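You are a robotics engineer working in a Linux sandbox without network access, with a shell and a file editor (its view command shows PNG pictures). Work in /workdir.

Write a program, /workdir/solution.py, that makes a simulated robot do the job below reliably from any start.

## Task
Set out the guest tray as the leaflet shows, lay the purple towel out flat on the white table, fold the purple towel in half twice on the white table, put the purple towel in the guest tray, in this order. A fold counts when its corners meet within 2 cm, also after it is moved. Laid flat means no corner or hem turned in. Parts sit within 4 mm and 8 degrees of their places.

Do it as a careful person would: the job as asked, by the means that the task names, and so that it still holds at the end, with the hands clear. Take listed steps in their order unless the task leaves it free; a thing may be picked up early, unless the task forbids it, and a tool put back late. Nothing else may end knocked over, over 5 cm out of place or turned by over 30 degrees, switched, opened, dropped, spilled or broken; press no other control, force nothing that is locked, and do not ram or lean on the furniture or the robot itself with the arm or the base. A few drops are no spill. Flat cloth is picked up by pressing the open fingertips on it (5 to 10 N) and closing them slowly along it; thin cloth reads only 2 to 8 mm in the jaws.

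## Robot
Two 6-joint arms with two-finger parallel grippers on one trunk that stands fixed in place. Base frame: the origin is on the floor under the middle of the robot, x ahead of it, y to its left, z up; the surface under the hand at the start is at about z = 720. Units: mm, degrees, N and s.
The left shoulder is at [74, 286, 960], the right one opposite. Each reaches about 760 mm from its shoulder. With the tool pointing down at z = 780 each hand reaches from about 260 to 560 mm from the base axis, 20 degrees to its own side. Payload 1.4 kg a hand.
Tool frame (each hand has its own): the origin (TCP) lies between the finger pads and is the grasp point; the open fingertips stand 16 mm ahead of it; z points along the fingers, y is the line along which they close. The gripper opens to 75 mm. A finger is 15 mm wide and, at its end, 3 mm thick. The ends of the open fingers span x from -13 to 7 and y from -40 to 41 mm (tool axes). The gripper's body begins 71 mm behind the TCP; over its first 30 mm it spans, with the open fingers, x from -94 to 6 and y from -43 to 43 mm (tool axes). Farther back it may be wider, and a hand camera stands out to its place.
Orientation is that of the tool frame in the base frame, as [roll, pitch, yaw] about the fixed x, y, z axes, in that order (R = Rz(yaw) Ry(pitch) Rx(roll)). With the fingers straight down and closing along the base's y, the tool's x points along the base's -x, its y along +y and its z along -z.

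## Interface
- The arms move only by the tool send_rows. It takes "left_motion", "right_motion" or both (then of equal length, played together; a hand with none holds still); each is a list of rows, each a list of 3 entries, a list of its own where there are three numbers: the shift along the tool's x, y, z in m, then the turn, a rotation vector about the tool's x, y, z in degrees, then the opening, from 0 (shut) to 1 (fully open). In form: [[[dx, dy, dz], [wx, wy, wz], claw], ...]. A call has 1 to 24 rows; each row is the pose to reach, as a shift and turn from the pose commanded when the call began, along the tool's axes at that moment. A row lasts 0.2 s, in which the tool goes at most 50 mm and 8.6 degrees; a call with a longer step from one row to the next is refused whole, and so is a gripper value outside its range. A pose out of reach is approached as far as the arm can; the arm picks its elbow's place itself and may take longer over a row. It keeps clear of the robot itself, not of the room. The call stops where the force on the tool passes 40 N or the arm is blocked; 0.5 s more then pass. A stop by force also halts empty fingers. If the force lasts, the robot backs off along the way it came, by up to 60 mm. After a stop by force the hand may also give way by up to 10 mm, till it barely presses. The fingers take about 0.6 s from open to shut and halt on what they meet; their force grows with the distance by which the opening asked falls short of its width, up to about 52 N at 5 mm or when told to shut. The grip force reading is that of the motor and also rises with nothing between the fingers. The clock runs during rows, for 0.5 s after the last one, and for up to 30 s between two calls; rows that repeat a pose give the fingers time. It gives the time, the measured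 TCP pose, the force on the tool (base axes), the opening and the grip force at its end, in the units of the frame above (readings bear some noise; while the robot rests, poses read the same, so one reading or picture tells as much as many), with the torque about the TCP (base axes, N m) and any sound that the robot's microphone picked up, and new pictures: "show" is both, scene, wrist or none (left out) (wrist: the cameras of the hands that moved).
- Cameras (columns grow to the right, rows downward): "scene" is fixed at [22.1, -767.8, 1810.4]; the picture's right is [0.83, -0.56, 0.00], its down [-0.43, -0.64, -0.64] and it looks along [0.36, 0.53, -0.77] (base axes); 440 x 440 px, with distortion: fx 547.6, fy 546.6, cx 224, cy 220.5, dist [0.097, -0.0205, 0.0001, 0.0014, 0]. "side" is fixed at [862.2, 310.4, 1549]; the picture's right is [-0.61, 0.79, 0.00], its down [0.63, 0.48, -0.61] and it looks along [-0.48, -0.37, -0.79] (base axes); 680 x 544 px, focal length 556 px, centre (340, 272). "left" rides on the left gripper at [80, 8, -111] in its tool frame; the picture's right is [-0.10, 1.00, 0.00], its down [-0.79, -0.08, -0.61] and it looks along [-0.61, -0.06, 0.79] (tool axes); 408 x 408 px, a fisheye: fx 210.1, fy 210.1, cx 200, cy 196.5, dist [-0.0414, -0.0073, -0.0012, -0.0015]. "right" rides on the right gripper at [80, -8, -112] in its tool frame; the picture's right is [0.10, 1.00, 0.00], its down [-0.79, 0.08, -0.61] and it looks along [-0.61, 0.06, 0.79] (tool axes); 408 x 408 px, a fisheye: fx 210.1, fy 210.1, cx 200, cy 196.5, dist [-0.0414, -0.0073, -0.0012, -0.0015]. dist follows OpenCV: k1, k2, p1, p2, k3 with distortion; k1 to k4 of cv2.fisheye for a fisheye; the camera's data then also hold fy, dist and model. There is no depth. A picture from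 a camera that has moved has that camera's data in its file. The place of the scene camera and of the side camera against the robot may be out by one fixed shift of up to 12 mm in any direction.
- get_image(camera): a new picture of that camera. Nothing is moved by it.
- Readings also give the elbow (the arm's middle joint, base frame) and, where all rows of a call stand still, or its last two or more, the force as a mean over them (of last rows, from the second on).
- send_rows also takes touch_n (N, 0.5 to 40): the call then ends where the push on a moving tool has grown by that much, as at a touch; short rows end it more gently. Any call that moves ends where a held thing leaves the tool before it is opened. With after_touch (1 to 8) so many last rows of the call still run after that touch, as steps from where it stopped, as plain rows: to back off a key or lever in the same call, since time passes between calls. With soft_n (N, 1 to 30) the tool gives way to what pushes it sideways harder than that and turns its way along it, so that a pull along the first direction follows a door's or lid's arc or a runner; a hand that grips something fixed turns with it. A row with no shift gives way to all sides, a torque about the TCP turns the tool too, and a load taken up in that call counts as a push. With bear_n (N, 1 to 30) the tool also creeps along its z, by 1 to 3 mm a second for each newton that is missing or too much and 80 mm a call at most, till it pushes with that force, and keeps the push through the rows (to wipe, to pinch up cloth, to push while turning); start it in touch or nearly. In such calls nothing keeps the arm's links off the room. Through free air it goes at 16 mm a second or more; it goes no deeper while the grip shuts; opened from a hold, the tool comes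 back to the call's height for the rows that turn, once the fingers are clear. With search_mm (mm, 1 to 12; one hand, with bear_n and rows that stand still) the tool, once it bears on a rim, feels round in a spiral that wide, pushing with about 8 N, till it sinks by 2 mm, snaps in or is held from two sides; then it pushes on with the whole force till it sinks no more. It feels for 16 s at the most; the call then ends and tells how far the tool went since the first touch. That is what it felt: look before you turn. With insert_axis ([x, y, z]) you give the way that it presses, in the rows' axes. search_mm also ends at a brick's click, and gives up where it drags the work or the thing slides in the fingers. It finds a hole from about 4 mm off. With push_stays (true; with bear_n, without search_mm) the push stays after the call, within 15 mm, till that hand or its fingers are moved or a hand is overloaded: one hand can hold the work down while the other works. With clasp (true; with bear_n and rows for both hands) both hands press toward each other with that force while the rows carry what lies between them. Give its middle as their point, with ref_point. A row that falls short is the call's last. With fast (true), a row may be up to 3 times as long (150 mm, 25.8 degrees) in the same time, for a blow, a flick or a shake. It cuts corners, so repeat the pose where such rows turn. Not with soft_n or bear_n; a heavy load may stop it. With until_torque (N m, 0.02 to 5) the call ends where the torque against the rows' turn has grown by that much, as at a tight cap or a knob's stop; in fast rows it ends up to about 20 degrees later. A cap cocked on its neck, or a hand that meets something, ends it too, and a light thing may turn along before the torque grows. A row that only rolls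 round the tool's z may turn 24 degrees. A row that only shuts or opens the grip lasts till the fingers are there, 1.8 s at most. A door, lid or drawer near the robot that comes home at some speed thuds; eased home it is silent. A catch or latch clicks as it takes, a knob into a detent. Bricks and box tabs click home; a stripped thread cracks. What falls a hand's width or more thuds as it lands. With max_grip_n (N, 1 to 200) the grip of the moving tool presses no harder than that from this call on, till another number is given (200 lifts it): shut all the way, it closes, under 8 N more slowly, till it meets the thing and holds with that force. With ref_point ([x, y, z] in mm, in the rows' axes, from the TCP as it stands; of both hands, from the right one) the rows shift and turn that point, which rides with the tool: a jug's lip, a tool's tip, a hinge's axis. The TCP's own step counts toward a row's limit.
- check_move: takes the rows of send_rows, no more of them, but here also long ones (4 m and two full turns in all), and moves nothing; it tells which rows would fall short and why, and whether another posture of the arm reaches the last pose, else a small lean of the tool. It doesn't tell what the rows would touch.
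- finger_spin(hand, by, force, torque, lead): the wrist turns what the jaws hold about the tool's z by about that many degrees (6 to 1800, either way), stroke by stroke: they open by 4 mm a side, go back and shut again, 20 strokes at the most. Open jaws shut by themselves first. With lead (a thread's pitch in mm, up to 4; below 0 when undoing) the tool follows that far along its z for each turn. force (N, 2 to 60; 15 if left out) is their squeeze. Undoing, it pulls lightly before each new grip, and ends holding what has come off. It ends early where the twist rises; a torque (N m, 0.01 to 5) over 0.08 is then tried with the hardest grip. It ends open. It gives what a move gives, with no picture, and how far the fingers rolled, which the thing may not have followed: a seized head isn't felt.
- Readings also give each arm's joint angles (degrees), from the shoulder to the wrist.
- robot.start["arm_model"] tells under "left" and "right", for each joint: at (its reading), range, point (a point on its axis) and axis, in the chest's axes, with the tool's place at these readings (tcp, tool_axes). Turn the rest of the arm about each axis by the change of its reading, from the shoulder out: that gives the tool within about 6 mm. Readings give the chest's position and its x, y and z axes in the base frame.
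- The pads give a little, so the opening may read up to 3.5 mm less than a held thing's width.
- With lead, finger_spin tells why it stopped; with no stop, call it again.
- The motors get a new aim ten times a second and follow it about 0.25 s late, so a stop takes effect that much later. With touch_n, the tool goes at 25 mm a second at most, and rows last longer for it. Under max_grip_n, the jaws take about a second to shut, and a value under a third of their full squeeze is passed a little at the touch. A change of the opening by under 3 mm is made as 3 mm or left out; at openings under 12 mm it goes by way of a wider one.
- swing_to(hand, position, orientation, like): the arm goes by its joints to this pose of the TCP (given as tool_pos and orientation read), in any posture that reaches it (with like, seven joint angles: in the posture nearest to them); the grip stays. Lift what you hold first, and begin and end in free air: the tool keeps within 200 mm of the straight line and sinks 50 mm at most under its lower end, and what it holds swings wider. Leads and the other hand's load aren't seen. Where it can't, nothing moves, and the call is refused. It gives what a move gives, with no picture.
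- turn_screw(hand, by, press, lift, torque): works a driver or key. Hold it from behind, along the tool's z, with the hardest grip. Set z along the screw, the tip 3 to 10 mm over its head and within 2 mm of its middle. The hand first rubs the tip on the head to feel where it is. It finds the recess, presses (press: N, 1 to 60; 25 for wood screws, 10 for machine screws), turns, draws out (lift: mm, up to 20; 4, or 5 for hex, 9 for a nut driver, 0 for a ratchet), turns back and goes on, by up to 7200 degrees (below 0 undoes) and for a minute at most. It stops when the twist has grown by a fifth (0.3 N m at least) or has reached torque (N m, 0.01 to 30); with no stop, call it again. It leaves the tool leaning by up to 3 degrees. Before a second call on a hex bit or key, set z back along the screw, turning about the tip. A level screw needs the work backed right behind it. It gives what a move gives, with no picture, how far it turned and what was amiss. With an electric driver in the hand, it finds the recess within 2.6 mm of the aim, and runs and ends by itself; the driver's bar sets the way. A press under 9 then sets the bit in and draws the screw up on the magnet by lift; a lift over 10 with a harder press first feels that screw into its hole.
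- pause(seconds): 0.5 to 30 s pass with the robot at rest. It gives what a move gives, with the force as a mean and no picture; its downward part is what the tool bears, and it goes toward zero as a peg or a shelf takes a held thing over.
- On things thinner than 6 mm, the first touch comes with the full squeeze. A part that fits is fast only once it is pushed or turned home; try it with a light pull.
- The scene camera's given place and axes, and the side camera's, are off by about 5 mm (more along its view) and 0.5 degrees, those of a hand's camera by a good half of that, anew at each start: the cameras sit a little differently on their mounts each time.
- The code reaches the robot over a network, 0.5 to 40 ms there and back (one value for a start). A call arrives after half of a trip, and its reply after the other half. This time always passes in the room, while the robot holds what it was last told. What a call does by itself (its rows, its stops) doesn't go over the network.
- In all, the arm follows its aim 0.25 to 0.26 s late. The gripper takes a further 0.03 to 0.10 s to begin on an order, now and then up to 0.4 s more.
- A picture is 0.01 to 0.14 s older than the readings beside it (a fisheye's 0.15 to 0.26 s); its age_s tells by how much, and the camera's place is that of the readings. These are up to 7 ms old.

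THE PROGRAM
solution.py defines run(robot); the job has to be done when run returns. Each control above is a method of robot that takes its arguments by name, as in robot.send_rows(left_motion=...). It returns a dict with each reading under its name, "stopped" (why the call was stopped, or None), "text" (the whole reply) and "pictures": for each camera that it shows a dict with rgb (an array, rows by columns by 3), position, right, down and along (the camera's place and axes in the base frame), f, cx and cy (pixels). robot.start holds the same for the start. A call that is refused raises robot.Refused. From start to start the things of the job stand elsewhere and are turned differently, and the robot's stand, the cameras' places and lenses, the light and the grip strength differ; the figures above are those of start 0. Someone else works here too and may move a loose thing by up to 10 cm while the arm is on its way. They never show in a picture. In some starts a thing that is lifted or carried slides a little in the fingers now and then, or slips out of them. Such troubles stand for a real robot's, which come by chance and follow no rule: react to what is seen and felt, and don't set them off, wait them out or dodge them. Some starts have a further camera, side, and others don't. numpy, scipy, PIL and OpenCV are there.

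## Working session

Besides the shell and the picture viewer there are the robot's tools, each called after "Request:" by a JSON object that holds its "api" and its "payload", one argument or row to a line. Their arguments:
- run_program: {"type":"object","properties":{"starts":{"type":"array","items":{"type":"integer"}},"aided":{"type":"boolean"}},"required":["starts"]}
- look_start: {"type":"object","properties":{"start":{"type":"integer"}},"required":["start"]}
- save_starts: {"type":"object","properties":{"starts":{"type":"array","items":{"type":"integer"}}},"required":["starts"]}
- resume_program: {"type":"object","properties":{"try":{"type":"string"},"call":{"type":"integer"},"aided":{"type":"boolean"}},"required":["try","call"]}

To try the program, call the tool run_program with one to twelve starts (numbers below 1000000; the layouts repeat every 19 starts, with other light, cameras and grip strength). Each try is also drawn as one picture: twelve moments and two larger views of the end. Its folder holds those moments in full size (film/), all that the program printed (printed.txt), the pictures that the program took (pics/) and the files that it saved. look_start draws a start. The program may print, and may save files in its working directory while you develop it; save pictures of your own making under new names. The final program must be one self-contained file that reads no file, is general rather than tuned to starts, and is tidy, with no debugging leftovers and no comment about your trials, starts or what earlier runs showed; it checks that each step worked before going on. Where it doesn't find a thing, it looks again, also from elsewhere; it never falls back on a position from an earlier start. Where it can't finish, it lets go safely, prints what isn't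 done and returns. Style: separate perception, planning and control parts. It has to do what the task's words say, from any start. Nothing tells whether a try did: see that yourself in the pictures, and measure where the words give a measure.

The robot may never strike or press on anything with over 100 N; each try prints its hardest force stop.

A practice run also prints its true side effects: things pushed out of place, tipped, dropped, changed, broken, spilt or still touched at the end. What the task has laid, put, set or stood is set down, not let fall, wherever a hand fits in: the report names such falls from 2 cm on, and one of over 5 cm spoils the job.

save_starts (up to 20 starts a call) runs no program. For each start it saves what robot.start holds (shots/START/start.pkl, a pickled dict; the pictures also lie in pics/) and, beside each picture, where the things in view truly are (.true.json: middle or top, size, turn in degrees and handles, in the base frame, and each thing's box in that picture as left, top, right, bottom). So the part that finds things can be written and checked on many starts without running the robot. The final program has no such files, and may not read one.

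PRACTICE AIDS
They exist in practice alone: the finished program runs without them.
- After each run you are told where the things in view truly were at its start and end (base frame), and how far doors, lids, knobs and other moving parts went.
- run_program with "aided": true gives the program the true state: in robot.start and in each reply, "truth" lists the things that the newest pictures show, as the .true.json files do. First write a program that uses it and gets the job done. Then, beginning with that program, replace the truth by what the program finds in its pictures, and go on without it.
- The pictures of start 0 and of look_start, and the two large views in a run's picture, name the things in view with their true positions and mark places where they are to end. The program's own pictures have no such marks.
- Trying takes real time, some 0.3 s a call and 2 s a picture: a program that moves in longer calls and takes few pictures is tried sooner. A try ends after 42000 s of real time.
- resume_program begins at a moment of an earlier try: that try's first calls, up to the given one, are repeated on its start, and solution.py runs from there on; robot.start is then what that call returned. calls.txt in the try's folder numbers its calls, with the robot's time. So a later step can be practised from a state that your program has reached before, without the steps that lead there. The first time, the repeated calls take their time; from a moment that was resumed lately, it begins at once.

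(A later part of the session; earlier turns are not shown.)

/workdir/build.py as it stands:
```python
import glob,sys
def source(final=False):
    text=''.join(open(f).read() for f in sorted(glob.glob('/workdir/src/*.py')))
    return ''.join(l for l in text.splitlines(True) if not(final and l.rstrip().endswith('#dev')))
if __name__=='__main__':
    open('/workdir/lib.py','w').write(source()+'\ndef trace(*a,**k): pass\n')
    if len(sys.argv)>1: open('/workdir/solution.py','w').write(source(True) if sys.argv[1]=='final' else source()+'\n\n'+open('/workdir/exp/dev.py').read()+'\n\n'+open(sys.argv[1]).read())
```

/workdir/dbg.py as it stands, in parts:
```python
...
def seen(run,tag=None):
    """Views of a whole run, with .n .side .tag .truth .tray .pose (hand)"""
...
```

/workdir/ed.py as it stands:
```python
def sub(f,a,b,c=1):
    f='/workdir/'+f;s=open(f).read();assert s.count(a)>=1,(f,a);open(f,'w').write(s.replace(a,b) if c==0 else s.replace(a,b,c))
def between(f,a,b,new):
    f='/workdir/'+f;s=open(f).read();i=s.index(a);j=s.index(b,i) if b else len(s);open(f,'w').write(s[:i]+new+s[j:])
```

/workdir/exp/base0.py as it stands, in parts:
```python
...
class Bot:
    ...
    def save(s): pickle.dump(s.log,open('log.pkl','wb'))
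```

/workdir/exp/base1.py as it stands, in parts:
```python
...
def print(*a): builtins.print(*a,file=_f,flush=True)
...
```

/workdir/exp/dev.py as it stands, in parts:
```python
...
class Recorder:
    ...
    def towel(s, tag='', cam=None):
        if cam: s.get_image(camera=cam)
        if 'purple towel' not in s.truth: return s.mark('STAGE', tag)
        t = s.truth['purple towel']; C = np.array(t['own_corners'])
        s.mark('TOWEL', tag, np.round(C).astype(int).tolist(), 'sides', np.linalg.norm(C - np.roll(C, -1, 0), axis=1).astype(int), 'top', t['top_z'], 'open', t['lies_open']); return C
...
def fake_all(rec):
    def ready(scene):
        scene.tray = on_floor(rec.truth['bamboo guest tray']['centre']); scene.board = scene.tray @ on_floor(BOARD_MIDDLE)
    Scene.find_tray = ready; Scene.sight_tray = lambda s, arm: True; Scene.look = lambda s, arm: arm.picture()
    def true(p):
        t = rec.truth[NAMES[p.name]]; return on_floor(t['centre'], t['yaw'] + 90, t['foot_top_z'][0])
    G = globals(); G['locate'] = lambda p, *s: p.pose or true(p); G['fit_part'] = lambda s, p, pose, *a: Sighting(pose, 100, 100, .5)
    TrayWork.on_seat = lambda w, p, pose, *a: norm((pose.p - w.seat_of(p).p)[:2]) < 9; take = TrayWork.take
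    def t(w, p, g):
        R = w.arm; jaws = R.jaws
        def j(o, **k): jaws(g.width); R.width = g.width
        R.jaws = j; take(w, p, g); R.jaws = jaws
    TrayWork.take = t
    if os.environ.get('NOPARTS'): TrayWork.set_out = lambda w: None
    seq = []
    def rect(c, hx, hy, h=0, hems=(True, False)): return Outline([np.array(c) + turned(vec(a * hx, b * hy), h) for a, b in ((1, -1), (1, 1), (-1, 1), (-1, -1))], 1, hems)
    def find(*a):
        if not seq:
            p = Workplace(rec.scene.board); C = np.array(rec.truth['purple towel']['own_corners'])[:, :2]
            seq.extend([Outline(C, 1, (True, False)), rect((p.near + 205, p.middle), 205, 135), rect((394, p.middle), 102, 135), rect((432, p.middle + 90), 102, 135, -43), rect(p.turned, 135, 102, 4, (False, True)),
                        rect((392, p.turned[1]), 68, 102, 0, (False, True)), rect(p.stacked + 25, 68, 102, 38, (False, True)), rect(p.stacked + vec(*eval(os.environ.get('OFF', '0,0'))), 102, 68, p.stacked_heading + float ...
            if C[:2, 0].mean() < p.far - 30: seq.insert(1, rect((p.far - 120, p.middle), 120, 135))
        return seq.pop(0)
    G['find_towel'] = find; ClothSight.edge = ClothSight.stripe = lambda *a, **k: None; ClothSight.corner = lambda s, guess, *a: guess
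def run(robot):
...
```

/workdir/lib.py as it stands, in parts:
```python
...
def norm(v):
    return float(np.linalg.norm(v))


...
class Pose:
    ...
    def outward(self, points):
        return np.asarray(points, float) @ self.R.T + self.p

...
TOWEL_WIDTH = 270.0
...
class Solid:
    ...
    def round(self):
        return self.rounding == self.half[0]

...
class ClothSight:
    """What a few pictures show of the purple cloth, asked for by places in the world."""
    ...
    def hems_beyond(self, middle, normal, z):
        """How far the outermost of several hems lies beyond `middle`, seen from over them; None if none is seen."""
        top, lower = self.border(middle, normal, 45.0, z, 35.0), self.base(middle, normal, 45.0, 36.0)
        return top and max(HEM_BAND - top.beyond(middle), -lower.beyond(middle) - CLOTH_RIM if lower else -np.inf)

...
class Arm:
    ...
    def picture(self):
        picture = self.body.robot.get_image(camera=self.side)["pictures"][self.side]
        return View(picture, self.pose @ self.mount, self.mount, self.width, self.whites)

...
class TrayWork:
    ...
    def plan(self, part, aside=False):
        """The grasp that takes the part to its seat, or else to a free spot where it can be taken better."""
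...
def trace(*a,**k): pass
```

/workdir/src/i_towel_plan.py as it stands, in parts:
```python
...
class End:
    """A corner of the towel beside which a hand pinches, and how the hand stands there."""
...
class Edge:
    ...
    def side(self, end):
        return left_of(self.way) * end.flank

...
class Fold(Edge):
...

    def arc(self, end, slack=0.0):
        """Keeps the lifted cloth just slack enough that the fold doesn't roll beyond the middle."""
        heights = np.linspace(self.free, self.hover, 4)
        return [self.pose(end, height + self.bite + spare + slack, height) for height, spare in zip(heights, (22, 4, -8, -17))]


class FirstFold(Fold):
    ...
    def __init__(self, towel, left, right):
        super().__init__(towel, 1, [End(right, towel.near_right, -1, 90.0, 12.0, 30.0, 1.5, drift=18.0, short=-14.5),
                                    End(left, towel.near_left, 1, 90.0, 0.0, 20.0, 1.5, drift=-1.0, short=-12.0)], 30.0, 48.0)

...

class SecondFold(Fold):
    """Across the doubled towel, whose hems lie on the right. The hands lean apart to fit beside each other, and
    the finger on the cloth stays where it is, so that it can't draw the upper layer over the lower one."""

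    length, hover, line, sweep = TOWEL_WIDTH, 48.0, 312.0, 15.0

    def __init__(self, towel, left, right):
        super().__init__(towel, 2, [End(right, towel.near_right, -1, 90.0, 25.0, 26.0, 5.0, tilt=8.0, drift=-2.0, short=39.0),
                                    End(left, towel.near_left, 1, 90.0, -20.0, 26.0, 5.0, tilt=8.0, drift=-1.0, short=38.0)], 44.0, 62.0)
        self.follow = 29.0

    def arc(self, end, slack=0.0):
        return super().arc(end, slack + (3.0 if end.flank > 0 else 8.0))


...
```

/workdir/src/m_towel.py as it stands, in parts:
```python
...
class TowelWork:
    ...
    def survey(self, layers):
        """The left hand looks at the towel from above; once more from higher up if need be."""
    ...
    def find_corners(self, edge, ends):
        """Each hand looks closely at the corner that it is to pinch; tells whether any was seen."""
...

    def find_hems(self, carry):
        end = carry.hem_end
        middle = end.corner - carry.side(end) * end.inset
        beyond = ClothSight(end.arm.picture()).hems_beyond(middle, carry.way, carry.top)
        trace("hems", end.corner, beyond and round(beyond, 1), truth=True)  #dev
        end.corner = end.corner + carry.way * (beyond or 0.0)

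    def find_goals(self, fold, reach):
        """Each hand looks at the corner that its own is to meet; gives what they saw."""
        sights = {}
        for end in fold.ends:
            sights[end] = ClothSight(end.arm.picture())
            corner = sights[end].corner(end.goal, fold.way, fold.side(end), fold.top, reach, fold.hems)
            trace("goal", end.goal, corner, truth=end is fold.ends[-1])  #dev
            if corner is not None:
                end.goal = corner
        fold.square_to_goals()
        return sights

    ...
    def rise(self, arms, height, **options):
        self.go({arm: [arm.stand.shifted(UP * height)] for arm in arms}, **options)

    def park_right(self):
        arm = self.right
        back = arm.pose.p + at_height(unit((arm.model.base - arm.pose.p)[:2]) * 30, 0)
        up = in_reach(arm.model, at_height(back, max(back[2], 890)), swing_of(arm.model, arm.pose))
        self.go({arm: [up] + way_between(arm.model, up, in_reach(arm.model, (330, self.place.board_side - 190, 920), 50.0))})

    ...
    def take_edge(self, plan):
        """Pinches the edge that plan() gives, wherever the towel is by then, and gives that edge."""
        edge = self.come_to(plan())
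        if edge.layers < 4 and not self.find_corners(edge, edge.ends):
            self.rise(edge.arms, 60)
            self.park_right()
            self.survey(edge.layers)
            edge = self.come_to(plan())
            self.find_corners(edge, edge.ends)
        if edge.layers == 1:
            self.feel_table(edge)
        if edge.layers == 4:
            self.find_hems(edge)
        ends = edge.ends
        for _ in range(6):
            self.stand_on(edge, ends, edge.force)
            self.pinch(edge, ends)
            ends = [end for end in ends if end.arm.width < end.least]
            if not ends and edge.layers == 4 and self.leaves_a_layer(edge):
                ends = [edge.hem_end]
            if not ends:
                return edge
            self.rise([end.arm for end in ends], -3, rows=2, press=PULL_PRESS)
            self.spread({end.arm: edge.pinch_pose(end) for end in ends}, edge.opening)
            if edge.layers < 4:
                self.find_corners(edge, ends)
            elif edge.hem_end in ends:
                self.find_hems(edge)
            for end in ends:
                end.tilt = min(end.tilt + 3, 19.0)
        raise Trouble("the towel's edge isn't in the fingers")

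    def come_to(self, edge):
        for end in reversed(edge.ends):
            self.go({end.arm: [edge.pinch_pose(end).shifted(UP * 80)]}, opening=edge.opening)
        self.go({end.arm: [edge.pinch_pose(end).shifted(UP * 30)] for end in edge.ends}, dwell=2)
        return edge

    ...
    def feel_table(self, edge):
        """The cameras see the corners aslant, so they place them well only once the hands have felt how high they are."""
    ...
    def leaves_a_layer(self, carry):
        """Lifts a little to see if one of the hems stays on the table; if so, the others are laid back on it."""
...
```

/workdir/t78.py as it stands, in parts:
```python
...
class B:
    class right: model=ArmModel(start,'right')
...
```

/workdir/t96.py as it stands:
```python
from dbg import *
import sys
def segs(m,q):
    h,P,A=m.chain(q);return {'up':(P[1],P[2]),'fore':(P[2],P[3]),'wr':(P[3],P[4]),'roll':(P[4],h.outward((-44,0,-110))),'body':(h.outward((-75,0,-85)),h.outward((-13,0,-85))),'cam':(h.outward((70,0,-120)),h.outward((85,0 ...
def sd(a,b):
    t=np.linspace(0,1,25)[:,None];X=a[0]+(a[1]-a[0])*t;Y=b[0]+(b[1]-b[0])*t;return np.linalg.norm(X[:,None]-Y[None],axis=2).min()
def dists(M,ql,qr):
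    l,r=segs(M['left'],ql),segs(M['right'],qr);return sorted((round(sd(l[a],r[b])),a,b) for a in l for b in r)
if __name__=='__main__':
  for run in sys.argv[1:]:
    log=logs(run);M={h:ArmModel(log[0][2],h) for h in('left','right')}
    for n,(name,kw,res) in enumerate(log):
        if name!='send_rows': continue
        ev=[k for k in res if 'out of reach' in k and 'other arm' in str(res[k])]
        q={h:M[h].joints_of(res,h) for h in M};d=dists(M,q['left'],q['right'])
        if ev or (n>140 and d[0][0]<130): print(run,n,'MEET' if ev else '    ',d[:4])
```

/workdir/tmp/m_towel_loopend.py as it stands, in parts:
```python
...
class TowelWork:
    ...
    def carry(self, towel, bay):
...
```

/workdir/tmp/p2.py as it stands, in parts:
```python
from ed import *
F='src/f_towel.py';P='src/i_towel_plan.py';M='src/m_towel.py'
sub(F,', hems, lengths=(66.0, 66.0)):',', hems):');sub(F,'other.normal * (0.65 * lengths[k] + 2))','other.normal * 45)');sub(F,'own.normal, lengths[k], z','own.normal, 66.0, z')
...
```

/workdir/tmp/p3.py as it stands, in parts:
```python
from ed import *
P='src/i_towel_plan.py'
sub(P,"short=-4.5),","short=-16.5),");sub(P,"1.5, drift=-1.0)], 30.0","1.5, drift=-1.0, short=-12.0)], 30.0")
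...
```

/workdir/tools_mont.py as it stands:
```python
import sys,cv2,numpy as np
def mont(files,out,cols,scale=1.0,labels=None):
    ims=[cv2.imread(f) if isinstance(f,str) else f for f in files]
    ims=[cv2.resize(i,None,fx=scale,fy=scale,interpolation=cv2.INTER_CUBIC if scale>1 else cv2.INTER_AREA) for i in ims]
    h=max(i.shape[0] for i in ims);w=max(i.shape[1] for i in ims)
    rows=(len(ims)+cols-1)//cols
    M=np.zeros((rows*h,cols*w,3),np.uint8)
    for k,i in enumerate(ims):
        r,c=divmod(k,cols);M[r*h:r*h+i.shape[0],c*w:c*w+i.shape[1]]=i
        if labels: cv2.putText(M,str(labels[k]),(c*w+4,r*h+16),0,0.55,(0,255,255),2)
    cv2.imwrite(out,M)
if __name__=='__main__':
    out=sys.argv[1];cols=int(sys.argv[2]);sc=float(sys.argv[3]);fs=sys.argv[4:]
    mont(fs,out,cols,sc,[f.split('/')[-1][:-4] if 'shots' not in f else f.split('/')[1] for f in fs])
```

```bash
cd /workdir; cat > t124.py <<'EOF'
from dbg import *
import sys,re,glob
R=[]
vec_=lambda l:[np.array(eval(x),float) for x in re.findall(r'(?<![\[,])\[-?\d+,-?\d+(?:,-?\d+)?\]',l.split('TRUE')[0])]
tru=lambda l:np.array(eval(re.search(r'\[\[.*?\]\]',l.split('TRUE')[1])[0]),float)
for run0 in sys.argv[1:]:
  for d in sorted(glob.glob(f'runs/{run0}_start*')):
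    run=d[5:];out=open(f'{d}/out.txt').read()
    a=re.search(r'#(\d+) .*TOWEL TURNED (\[\[.*?\]\])',out);b=re.search(r'#(\d+) .*TOWEL FOLD2 (\[\[.*?\]\])',out)
    if not b: continue
    T=np.array(eval(a[2]),float);F=np.array(eval(b[2]),float);S=out[a.start():b.start()].split('\n')
    V=[v for v in seen(run) if int(a[1])<v.n<=int(b[1]) and v.side=='right'];v=V[-1]
    C=np.array(v.truth['purple towel']['own_corners']);H=v.hand;tip=H.outward((0,0,16))
    loc=(C-tip)@H.R
    way=(T[1]-T[0])[:2];way/=np.linalg.norm(way)
    G=[l for l in S if ' goal ' in l];K=[l for l in S if ' corner ' in l];low=vec_([l for l in S if ' low ' in l][0])[0]
    g=[vec_(G[i])[-1] for i in (0,2)];t=[tru(G[i]) for i in (1,3)]
    k=vec_(K[0])[-1];e0=(k-tru(K[0])[0,:2])@way
    e1=(g[0]-t[0][1,:2])@way;e2=(g[1]-t[1][1,:2])@way
    zt=[vec_(l)[0][2] for l in S if 'pressed' in l][-1]
    p=(F[:,:2]-F[1,:2])@way
    R.append((e0,e1,e2,low[:2]@way,loc[3,2],loc[3,1],loc[0,2],loc[0,1],zt,(F[1]-t[1][1])[:2]@way,(t[1][2]-t[1][1])[:2]@way,p[3],p[0]))
    print(run[:3],run[-3:],*['%4.0f'%x for x in R[-1]])
print('        e0   e1   e2  low  c3z  c3y  c0z  c0y   zt slide  p2   p3   p0')
R=np.array(R);np.save('tmp/r.npy',R)
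for cols in ([2],[2,3],[2,3,4],[2,3,4,5],[0,2,3,4],[0,2,3,4,5,8,9],[3,4],[1,2,3,4,8]):
    A=np.c_[R[:,cols],np.ones(len(R))];c=np.linalg.lstsq(A,R[:,11],rcond=None)[0];print(cols,c.round(2),np.std(R[:,11]-A@c).round(1),R[:,11].std().round(1))
EOF
python t124.py 049 050
```

```text
049 171    0    6    5    0  -39    6   -7   10  731    5    2    6  -16
049 172   -1   -0    1    2  -40    2  -10    7  728   13    0    4  -29
049 173   -1    2    2    1  -39   -1   -8   13  728   -2    1    1   -3
049 174   -2    3    5    1  -35    1  -11    7  730   -1    3    4   -5
049 175   -3    1    1    2  -37    3  -10    4  730   -5    1    5  -16
049 176   -2   -3   -1    3  -42   -2  -16    5  727   -6   -2    8    9
049 177   -2    1    0    0  -34    1   -2    6  729   -0   -1   -7  -20
049 178    0    2    2    1  -39    4  -12    4  726    6   -1    6  -16
049 179   -1    3    3   -1  -37   -0   -8   13  727   -1    1    2   -5
049 180    1    0    1   -1  -40    5   -9    9  728    9   -2    2  -21
049 181    1    7    6    0  -41    3  -11    7  726   -3    0   10  -13
049 182   -1    0    1    1  -41   -5  -10   13  728   -6   -0   -4  -11
050 171   -1    6    6    1  -43   -7  -17   18  731    8   -0    3   -1
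050 172   -0   -1    1    1  -47   -6  -16   20  728   -0    1    6  -10
050 173   -1    1    2   -1  -35   -0   -8   16  729   -1    0   -5  -14
050 174   -3   -8   -3   -1  -41   -3  -17   15  729    1  -11  -11  -23
050 175   -2    5    4    0  -44   -7  -16   18  730   -1    1    3   -9
050 176   -2   -3   -1   -2  -35    0  -16   11  727   -1   -2   -1  -13
050 177   -2    3    3    0  -42   -2  -16   15  729   -1    0   -2  -16
050 178   -1   -3   -1    1  -47   -8  -22   22  727   19   -3   -3  -13
050 179   -2   -5   -4    1  -26   -7  -17   -1  727   -0   -4  -12  -30
050 180   -1    0   -0    0  -43    3  -16   18  727   19   -3   -1  -12
050 181    1   -3    1    0  -51   -1  -24   18  725   -7   -8   13   -7
050 182   -2    6    6    0  -30  -10  -11   14  728   -5    4    4    1
        e0   e1   e2  low  c3z  c3y  c0z  c0y   zt slide  p2   p3   p0
[2] [ 1.2 -0.6] 5.0 6.0
[2, 3] [ 1.2  1.7 -1.6] 4.6 6.0
[2, 3, 4] [  1.2   1.4  -0.4 -17.3] 4.1 6.0
[2, 3, 4, 5] [  1.1   1.6  -0.4   0.4 -17.2] 3.7 6.0
[0, 2, 3, 4] [ 1.9  0.9  1.7 -0.2 -7.6] 3.7 6.0
[0, 2, 3, 4, 5, 8, 9] [  0.1   1.3   1.7  -0.4   0.4  -1.4  -0.2 998.8] 2.8 6.0
[3, 4] [  1.3  -0.4 -16.9] 5.2 6.0
[1, 2, 3, 4, 8] [  -0.5    2.1    1.6   -0.3   -1.6 1177.7] 3.4 6.0
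```

```bash
cd /workdir; python - <<'EOF'
from ed import *
f='src/i_towel_plan.py'
between(f,'class SecondFold(Fold):','    def arc(self, end, slack=0.0):\n        return super()','''class SecondFold(Fold):
    """Across the doubled towel, whose hems lie on the right. The hands lean apart to fit beside each other.
    A wide, slow pinch well in from the hems takes both layers alike, so that neither hangs slack."""

    length, hover, line, sweep = TOWEL_WIDTH, 48.0, 312.0, 25.0

    def __init__(self, towel, left, right):
        super().__init__(towel, 2, [End(right, towel.near_right, -1, 90.0, 25.0, 37.0, 5.0, tilt=6.0, drift=-2.0, short=48.5),
                                    End(left, towel.near_left, 1, 90.0, -20.0, 26.0, 5.0, tilt=6.0, drift=-1.0, short=47.5)], 54.0, 68.0)
        self.follow, self.pace = 24.0, 5.5

''')
sub(f,'drift=18.0, short=-14.5','drift=19.5, short=-14.5')
f='src/m_towel.py'
between(f,'    def find_hems(self, carry):','    def find_goals','''    def find_hems(self, carry):
        """The hand that is to pinch the hems looks how far the outermost one lies; tells whether it was seen."""
        end = carry.hem_end
        middle = end.corner - carry.side(end) * end.inset
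        beyond = ClothSight(end.arm.picture()).hems_beyond(middle, carry.way, carry.top)
        trace("hems", end.corner, beyond and round(beyond, 1), truth=True)  #dev
        end.corner = end.corner + carry.way * (beyond or 0.0)
        return beyond is not None

    def look_closely(self, edge, ends):
        if isinstance(edge, Carry):
            return edge.hem_end not in ends or self.find_hems(edge)
        return self.find_corners(edge, ends)

''')
between(f,'        if edge.layers < 4 and not self.find_corners(edge, edge.ends):','        ends = edge.ends\n','''        if not self.look_closely(edge, edge.ends):
            self.rise(edge.arms, 60)
            self.park_right()
            self.survey(edge.layers)
            edge = self.come_to(plan())
            self.look_closely(edge, edge.ends)
        if isinstance(edge, FirstFold):
            self.feel_table(edge)
''')
sub(f,'if not ends and edge.layers == 4 and self.leaves_a_layer(edge):','if not ends and isinstance(edge, Carry) and self.leaves_a_layer(edge):')
sub(f,'''            if edge.layers < 4:
                self.find_corners(edge, ends)
            elif edge.hem_end in ends:
                self.find_hems(edge)
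''','''            self.look_closely(edge, ends)
''')
EOF
cat ed.py; sed -n '/def take_edge/,/def come_to/p' src/m_towel.py; sed -n '/^class SecondFold/,/^class Carry/p' src/i_towel_plan.py; cat exp/whole.py; cat src/z_run.py
```

```text
def sub(f,a,b,c=1):
    f='/workdir/'+f;s=open(f).read();assert s.count(a)>=1,(f,a);open(f,'w').write(s.replace(a,b) if c==0 else s.replace(a,b,c))
def between(f,a,b,new):
    f='/workdir/'+f;s=open(f).read();i=s.index(a);j=s.index(b,i) if b else len(s);open(f,'w').write(s[:i]+new+s[j:])
    def take_edge(self, plan):
        """Pinches the edge that plan() gives, wherever the towel is by then, and gives that edge."""
        edge = self.come_to(plan())
        if not self.look_closely(edge, edge.ends):
            self.rise(edge.arms, 60)
            self.park_right()
            self.survey(edge.layers)
            edge = self.come_to(plan())
            self.look_closely(edge, edge.ends)
        if isinstance(edge, FirstFold):
            self.feel_table(edge)
        ends = edge.ends
        for _ in range(6):
            self.stand_on(edge, ends, edge.force)
            self.pinch(edge, ends)
            ends = [end for end in ends if end.arm.width < end.least]
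            if not ends and isinstance(edge, Carry) and self.leaves_a_layer(edge):
                ends = [edge.hem_end]
            if not ends:
                return edge
            self.rise([end.arm for end in ends], -3, rows=2, press=PULL_PRESS)
            self.spread({end.arm: edge.pinch_pose(end) for end in ends}, edge.opening)
            self.look_closely(edge, ends)
            for end in ends:
                end.tilt = min(end.tilt + 3, 19.0)
        raise Trouble("the towel's edge isn't in the fingers")

    def come_to(self, edge):
class SecondFold(Fold):
    """Across the doubled towel, whose hems lie on the right. The hands lean apart to fit beside each other.
    A wide, slow pinch well in from the hems takes both layers alike, so that neither hangs slack."""

    length, hover, line, sweep = TOWEL_WIDTH, 48.0, 312.0, 25.0

    def __init__(self, towel, left, right):
        super().__init__(towel, 2, [End(right, towel.near_right, -1, 90.0, 25.0, 37.0, 5.0, tilt=6.0, drift=-2.0, short=48.5),
                                    End(left, towel.near_left, 1, 90.0, -20.0, 26.0, 5.0, tilt=6.0, drift=-1.0, short=47.5)], 54.0, 68.0)
        self.follow, self.pace = 24.0, 5.5

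    def arc(self, end, slack=0.0):
        return super().arc(end, slack + (3.0 if end.flank > 0 else 8.0))


class Carry(Edge):


# =============================================================================
# The job as a whole
# =============================================================================


def run(robot):
    body = Body(robot)
    scene = Scene(body)
    tray, towel = TrayWork(body, scene), TowelWork(body, scene)
    steps = [("finding the tray", scene.get_ready, None),
             ("setting out the tray", tray.set_out, tray.let_go),
             ("laying the towel flat", towel.lay_flat, towel.let_go),
             ("folding the towel twice", towel.fold_twice, towel.let_go),
             ("putting the towel in the tray", towel.put_in_tray, towel.let_go),
             ("checking the tray", tray.set_out, tray.let_go)]
    for done, (name, step, let_go) in enumerate(steps):
        try:
            step()
        except (Trouble, robot.Refused) as trouble:
            print(f"Stopped at {name}: {trouble}. Not done: {', '.join(name for name, _, _ in steps[done:])}.")
            trace("STOPPED", name, trouble)  #dev
            with contextlib.suppress(Trouble, robot.Refused):
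                if let_go:
                    let_go()
            return
    print("The tray is set out, and the towel lies folded in it.")
```

```bash
cd /workdir; cat src/l_parts.py
```

```text
# =============================================================================
# The job: setting out the tray
# =============================================================================

GRIP_FORCE, FULL_GRIP = 20.0, 200.0
FEATHER_PRESS = 0.5
SLIDE_MARGIN = 25.0
MOST_TROUBLES = 14
MOST_MOVES = 26
# Hand poses from which to look: x and y from the board's middle, z and yaw.
OVER_BOARD = ((10, -180, 955, 0), (0, -170, 945, -80), (20, -40, 945, 0), (90, -150, 940, -20), (0, -290, 955, -30),
              (10, 120, 945, 30), (-40, -60, 930, -70))
OVER_SEATS = ((20, -20, 935, 0), (20, -50, 925, -70), (70, -10, 925, 20)) + OVER_BOARD
# Shifts from the seen middle of a seat with which a part is tried in it.
SEAT_TRIES = [vec(0, 0, 0)] * 2 + [at_height(direction(137.5 * k) * (0.8 + 0.15 * k), 0) for k in range(9)]


class TrayWork:
    """The right hand sets the parts on their seats in the leaflet's order.

    `placed` are the parts that were seen to sit there, `load` is the one in the fingers, and `held` its pose there.
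    `failed` are the hand's poses in grasps that did not work, `doubted` the parts that had to be set again,
    `handled` the last part that the hand went for, and `sights` what it has seen since it last let go of one.
    """

    def __init__(self, body, scene):
        self.scene, self.arm = scene, body.right
        self.parts, self.placed, self.failed, self.doubted = leaflet_parts(), [], [], []
        self.load = self.held = self.handled = None
        self.sights = []

    @property
    def loose(self):
        return [part for part in self.parts if part not in self.placed]

    def set_out(self):
        moves = 0
        for _ in range(MOST_TROUBLES):
            try:
                self.survey(OVER_BOARD if self.loose else OVER_SEATS)
                if not self.loose:
                    break
                while self.loose and moves < MOST_MOVES:
                    moves += 1
                    self.move_part(self.loose[0])
            except Trouble as trouble:
                print(f"Trying again: {trouble}.")
                trace("TROUBLE", trouble)  #dev
                self.let_go()
        self.arm.jaws(0, max_grip_n=FULL_GRIP)
        if self.loose:
            raise Trouble("these aren't in their places: " + ", ".join(part.name for part in self.loose))

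    # Looking

    def sight(self):
        sight = PartSight(self.scene.look(self.arm), self.scene, self.parts)
        for part in self.placed:
            part.pose = self.seat_of(part)
        self.sights = self.sights[-2:] + [sight]
        return sight

    def seat_of(self, part):
        return self.scene.tray @ Pose(part.seat)

    def on_seat(self, part, pose, aside, rise):
        """Whether a part at this pose is no more than so far beside its seat and above it."""
        off, middle = self.seat_of(part).inverse() @ pose, UP * part.shape.height / 2
        shift = off.outward(middle) - middle
        trace("  seat", part.name, shift * 10, round(tilt_of(off), 1), round(wrap(off.yaw, 180)))  #dev
        return norm(shift[:2]) < aside and shift[2] < rise and (part.shape.round or abs(wrap(off.yaw, 180)) < 1.5 * aside)

    def survey(self, viewpoints):
        """Finds the parts anew, from as many viewpoints as that takes. What bears a placed part is in its place too."""
        bases = [part.base for part in self.placed]
        missing = sorted((part for part in self.parts if part not in bases), key=lambda part: part.hue is None)
        self.sights = []
        for count, (x, y, z, yaw) in enumerate(viewpoints):
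            self.travel(in_reach(self.arm.model, self.scene.board.outward((x, y, z)), yaw), opening=0)
            self.sight()
            for part in list(missing) if count else ():
                pose = locate(part, self.sights, 30.0 if part in self.placed else 12.0, part is self.handled and part in self.loose)
                if pose is not None:
                    missing.remove(part)
                    part.pose = pose
                    if part in self.placed and not self.on_seat(part, pose, 9.0, 9.0):
                        self.placed.remove(part)
            if not missing or (count > 2 and all(part in self.placed for part in missing)):
                return
        raise Trouble("these aren't found: " + ", ".join(part.name for part in missing))

    def watch(self, wanted):
        """Keeps up with the loose parts; tells how far the wanted one is from where it was thought to be."""
        sight, before = self.sight(), wanted.pose
        for part in self.loose:
            level = sight.on_level(part.pose)
            seen = fit_part([sight] if level else self.sights, part, part.pose, sight.freedom(part.pose), (8, 5, 3, 2, 2))
            if level and not seen.sure and seen.in_sight > 60:
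                trace("  lost", part.name, seen.agreeing, seen.in_sight)  #dev
                seen = next((found for found in sight.standing(part) if found.sure and sight.vacant(part, found.pose)), seen)
            if seen.sure:
                part.pose = seen.pose
            elif part is wanted and level:
                raise Trouble(f"the {part.name} isn't where it was")
        trace("  watch", wanted.name, (wanted.pose.p - before.p) * 10, part=wanted)  #dev
        return norm(before.step_to(wanted.pose) * vec(1, 1, 1, 0.5, 0.5, 0.5))

    def see_load(self):
        """Sees how the fingers have their load; gives how far the arm's model has it from where the picture does."""
        seen = self.sight()
        found = seen.in_fingers(self.load, self.held)
        if found.sure:
            self.held = seen.view.hand.inverse() @ found.pose
        self.load.pose = seen.view.hand @ self.held
        bias = (self.arm.pose @ self.held).p - self.load.pose.p
        trace("  load", found.agreeing, found.in_sight, self.held.p * 10, "bias", bias * 10, part=self.load)  #dev
        return bias

    # Moving

    def heed(self, ended, goal):
        """Makes sure that a move has got to its goal, or as good as there."""
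        if ended and "left the tool" in ended and self.load:
            name, self.load = self.load.name, None
            raise Trouble(f"the {name} has slipped out of the fingers")
        if ended and not ("out of reach" in ended and norm(self.arm.pose.p - goal.p) < 10):
            raise Trouble(f"a move of the right hand ended early ({ended})")

    def go(self, *waypoints, **options):
        self.heed(self.arm.move(*waypoints, **options), waypoints[-1])

    def ease_to(self, goal, **options):
        self.heed(self.arm.ease_to(goal, **options), goal)

    def way_to(self, goal, opening=0.0):
        """Poses that lead there over all that is in the way."""
        points = hand_points(max(self.arm.width, opening))
        if self.load:
            points = np.vstack([points, self.held.outward(part_points(self.load.shape))])
        around = Surroundings(self.scene, [part for part in self.parts if part is not self.load])
        return around.way_over(self.arm.model, points, self.arm.pose, goal, SLIDE_MARGIN)

    def travel(self, goal, opening=None):
        self.go(*self.way_to(goal, opening or 0.0), opening=opening, stride=30, dwell=2)

    def reaches(self, hand):
        return self.arm.can_reach(*self.way_to(hand.shifted(UP * 60)), hand.shifted(vec(-5, 0, -3)))

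    # Handling a part

    def around(self, part):
        return Surroundings(self.scene, others_of(part, self.parts), part.pose.outward(part_points(part.shape)))

    def plan(self, part, aside=False):
        """The grasp that takes the part to its seat, or else to a free spot where it can be taken better."""
        around, doubtful = self.around(part), []
        spots = around.free_spots(part) + around.lying_spots(part, self.arm.model.base)
        for target in spots if aside else [self.seat_of(part)] + spots:
            for grasp in plan_grasps(part, target, self.arm.model, around, crosswise=target in spots)[:20]:
                hand = part.pose @ grasp.grip
                untried = all(norm(hand.step_to(other)) > 12 for other in self.failed)
                if untried and self.reaches(hand) and (tilt_of(part.pose) < 12 or self.reaches(grasp.target @ grasp.grip)):
                    trace("plan", part.name, "hand", round(swing_of(self.arm.model, hand)), round(lean_of(hand)), grasp.opening, "to", target.p, round(tilt_of(target)), len(doubtful))  #dev
                    return grasp
                doubtful.append(grasp)
        trace("plan doubtful", part.name, len(doubtful))  #dev
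        return doubtful[len(self.failed) % min(len(doubtful), 3)] if doubtful else None

    def make_room(self, part):
        """Sets aside the nearest thing that keeps the fingers from this part."""
        points = part.pose.outward(part_points(part.shape))
        bases = [other.base for other in self.placed]
        gaps = {other: other.shape.distance(other.pose.inward(points)).min() - other.shape.height / 4
                for other in others_of(part, self.parts) if other not in bases}
        for other in sorted(gaps, key=gaps.get):
            if gaps[other] < 40 and self.plan(other, aside=True):
                self.placed = [placed for placed in self.placed if placed is not other]
                return self.move_part(other, aside=True)
        raise Trouble(f"the fingers have no room at the {part.name}")

    def move_part(self, part, aside=False):
        self.handled = part
        if part.shape is DISH and not aside and self.on_seat(part, part.pose, 9.0, 9.0):
            self.ease_in(part)
            return self.check_seat(part)
        grasp = self.approach(part, aside)
        if grasp is None:
            return self.make_room(part)
        self.take(part, grasp)
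        self.failed.pop()
        self.go(self.arm.pose.shifted(UP * 25), stride=10)
        if norm(grasp.target.p - self.seat_of(part).p) > 5:
            self.set_aside(grasp.target)
        else:
            self.insert(part, grasp.target)
            self.check_seat(part)

    def approach(self, part, aside):
        """Brings the open fingers just over the part, wherever it is by then; None if they have no room there."""
        for _ in range(4):
            grasp = self.plan(part, aside)
            if grasp is None:
                return None
            self.failed.append(part.pose @ grasp.grip)
            top = part.pose.outward(part_points(part.shape))[:, 2].max()
            self.travel(at_level(part.pose @ grasp.grip, max(top + 45, 835)), opening=grasp.opening)
            if self.watch(part) < 8:
                self.go(at_level(part.pose @ grasp.grip, top + FINGERTIP + 8), stride=20, dwell=2)
                if self.watch(part) < 6:
                    return grasp
            self.failed.pop()
        raise Trouble(f"the {part.name} doesn't stay in one place")

    def take(self, part, grasp):
        arm, goal = self.arm, part.pose @ grasp.grip
        arm.settle(at_level(goal, arm.pose.p[2]), tries=2)
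        if arm.move(goal, touch_n=7.0) and arm.pose.p[2] > goal.p[2] + 4:
            raise Trouble(f"the fingers met something at the {part.name}")
        arm.settle(goal, tries=2)
        arm.jaws(0, max_grip_n=GRIP_FORCE)
        if not -3.5 < arm.width - grasp.width < 2.5:
            raise Trouble(f"the {part.name} isn't in the fingers")
        self.load, self.held = part, Pose(-goal.inward(arm.pose.p) * vec(1, 0, 1)) @ grasp.grip.inverse()
        trace("shut", arm.width, goal.inward(arm.pose.p) * 10, part=part)  #dev

    def over(self, target, height):
        """The hand's pose that has the load so high over the target, turned about its axis as it is now."""
        spin = (target.inverse() @ self.load.pose).yaw
        spin = spin if self.load.shape.round else 180.0 * round(spin / 180)
        return (target @ on_floor((0, 0), spin) @ self.held.inverse()).shifted(UP * height)

    def bring(self, target, height):
        """Takes the load to so high over the target, turned about its axis as suits the hand best."""
        poses = [pose for _, pose in spins(self.load, target, self.held, self.arm.model, self.around(self.load))]
        choices = [pose @ self.held.inverse() for pose in poses or [target]]
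        self.travel(next((hand for hand in choices if self.reaches(hand)), choices[0]).shifted(UP * height))
        self.see_load()

    def sink(self, target, height, **options):
        """Lowers the load toward this height over the target, with no more than a light push; gives the height reached."""
        goal = self.over(target, height)
        ended = self.arm.move(goal, dwell=2, press=FEATHER_PRESS, touch_n=14.0, **options)
        if ended and "as much as was asked" not in ended:
            self.heed(ended, goal)
        reached = (self.arm.pose @ self.held).p - target.p
        trace("down", reached[2], reached[:2] * 10, self.arm.force)  #dev
        return reached[2]

    def set_aside(self, spot):
        self.bring(spot, SLIDE_MARGIN)
        self.sink(spot, -6.0, stride=5)
        self.release()

    def insert(self, part, target):
        """Lowers the part into its seat. Where it stays on the rim, it is lifted and tried again."""
        rim = part.depth
        self.bring(target, rim + SLIDE_MARGIN)
        self.ease_to(self.over(self.seat_of(part), max(rim + 5, 15)), tries=1)
        for shift in SEAT_TRIES:
            seat = self.seat_of(part).shifted(shift + self.see_load())
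            self.ease_to(self.over(seat, rim + 3))
            if part.shape is DISH:
                return self.set_dish(seat)
            if self.sink(seat, rim - 8, stride=4) < max(rim - 4, rim / 2):
                self.sink(self.centre_on(seat) if part.shape is SOAP else seat, -3.0, stride=5)
                return self.release()
            self.go(self.over(seat, max(rim + 6, 15)), dwell=2, press=0)
        raise Trouble(f"the {part.name} doesn't go into its place")

    def centre_on(self, seat):
        """Nothing guides the soap in its dish, so the hand takes out its own drift; gives the aim that does so."""
        aim = seat
        for _ in range(2):
            drift = ((self.arm.pose @ self.held).p - seat.p) * vec(1, 1, 0)
            if norm(drift) > 1.0:
                aim = aim.shifted(-drift)
                self.sink(aim, 3.5, rows=2)
        return aim

    def set_dish(self, seat):
        """The dish gives way in the fingers, so the hand can't feel a rim under it. It is let go and then eased in."""
        arm, dish = self.arm, self.load
        self.sink(seat, 1.0, stride=4)
        self.go(at_level(arm.stand, arm.pose.p[2] + 0.7), rows=2, dwell=1, press=0)
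        self.release()
        self.ease_in(dish)

    def ease_in(self, dish):
        """Two fingertips inside the dish push it to all four sides: where it is still on its frame, it drops in."""
        seat = self.seat_of(dish)
        over, inside, *strokes = easing_strokes(self.arm.model, seat)
        self.travel(over, opening=EASING_OPENING)
        self.scene.look(self.arm)
        self.go(inside, stride=8, dwell=1)
        self.arm.settle(inside, tries=1)
        for stroke in strokes:
            self.go(stroke, stride=4, dwell=1)
        self.go(inside.shifted(UP * 50), stride=12, dwell=2)
        dish.pose = seat

    def release(self):
        arm, part = self.arm, self.load
        part.pose, self.load, self.sights = arm.pose @ self.held, None, []
        arm.jaws(min(arm.width + 14.5, FULL_OPENING))
        trace("open", arm.width, part=part)  #dev
        self.go(arm.stand.shifted(UP * 48), stride=12, dwell=2, press=0)

    def check_seat(self, part):
        """A shallow seat, or a doubt, takes a second look from another side."""
        sights, leeway = [self.sight()], max(self.doubted.count(part) - 1, 0)

        def sits():
            level = part.shape is not DISH or tilt_of(seen.pose) < 3.0 + leeway
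            return self.on_seat(part, seen.pose, 4.0 + leeway, part.depth / 2 - 1.0 + leeway) and level

        seen = fit_part(sights, part, part.pose, RESTING, (8, 5, 3, 2, 2))
        if part.depth < 8 or not (seen.sure and sits()):
            yaw = 5.0 if abs(swing_of(self.arm.model, self.arm.pose)) > 40 else -80.0
            self.travel(in_reach(self.arm.model, (max(part.pose.p[0], 300), part.pose.p[1], 880), yaw))
            seen = fit_part(sights + [self.sight()], part, part.pose, RESTING, (8, 5, 3, 2, 2))
        trace("check", seen.agreeing, seen.in_sight, part=part)  #dev
        if seen.sure and not sits():
            part.pose = seen.pose
            self.doubted.append(part)
            raise Trouble(f"the {part.name} doesn't sit in its place")
        self.placed.append(part)

    def let_go(self):
        """Sets down what is still in the fingers, on the board if it can, and takes the hand up."""
        arm = self.arm
        if self.load and arm.width > self.load.shape.grip_width / 2:
            try:
                self.set_aside(self.over(self.around(self.load).free_spots(self.load)[0], 0.0) @ self.held)
            except Trouble:
                if self.load:
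                    arm.move(at_level(arm.pose, TABLE), touch_n=5.0)
        self.load = None
        arm.jaws(min(arm.width + 12, FULL_OPENING))
        arm.move(at_level(arm.pose, max(arm.pose.p[2], 860)), stride=15, press=0)
```

```bash
cd /workdir
python build.py exp/whole.py && (python dry.py 0 3 | grep -E "=====|CRASH|TROUBLE|STOPPED|DONE" | cut -c1-200 | head -20)
```

```text
===== 0
#384 t=484 w=96 STOPPED putting the towel in the tray the towel isn't seen to lie in its bay
#388 t=489 w=96 DONE
===== 3
#377 t=480 w=90 STOPPED putting the towel in the tray the towel isn't seen to lie in its bay
#381 t=484 w=90 DONE
```

```bash
cd /workdir; python - <<'EOF'
from ed import *
sub('exp/dev.py',"ClothSight.corner = lambda s, guess, *a: guess","ClothSight.corner = lambda s, guess, *a: guess; ClothSight.hems_beyond = lambda *a: 0.0")
EOF
python build.py exp/whole.py && (NOPARTS=1 python dry.py 0 3 | grep -E "=====|CRASH|TROUBLE|STOPPED|DONE" | cut -c1-200 | head -20)
```

```text
===== 0
#169 t=233 w=24 DONE
===== 3
#170 t=241 w=17 DONE
```

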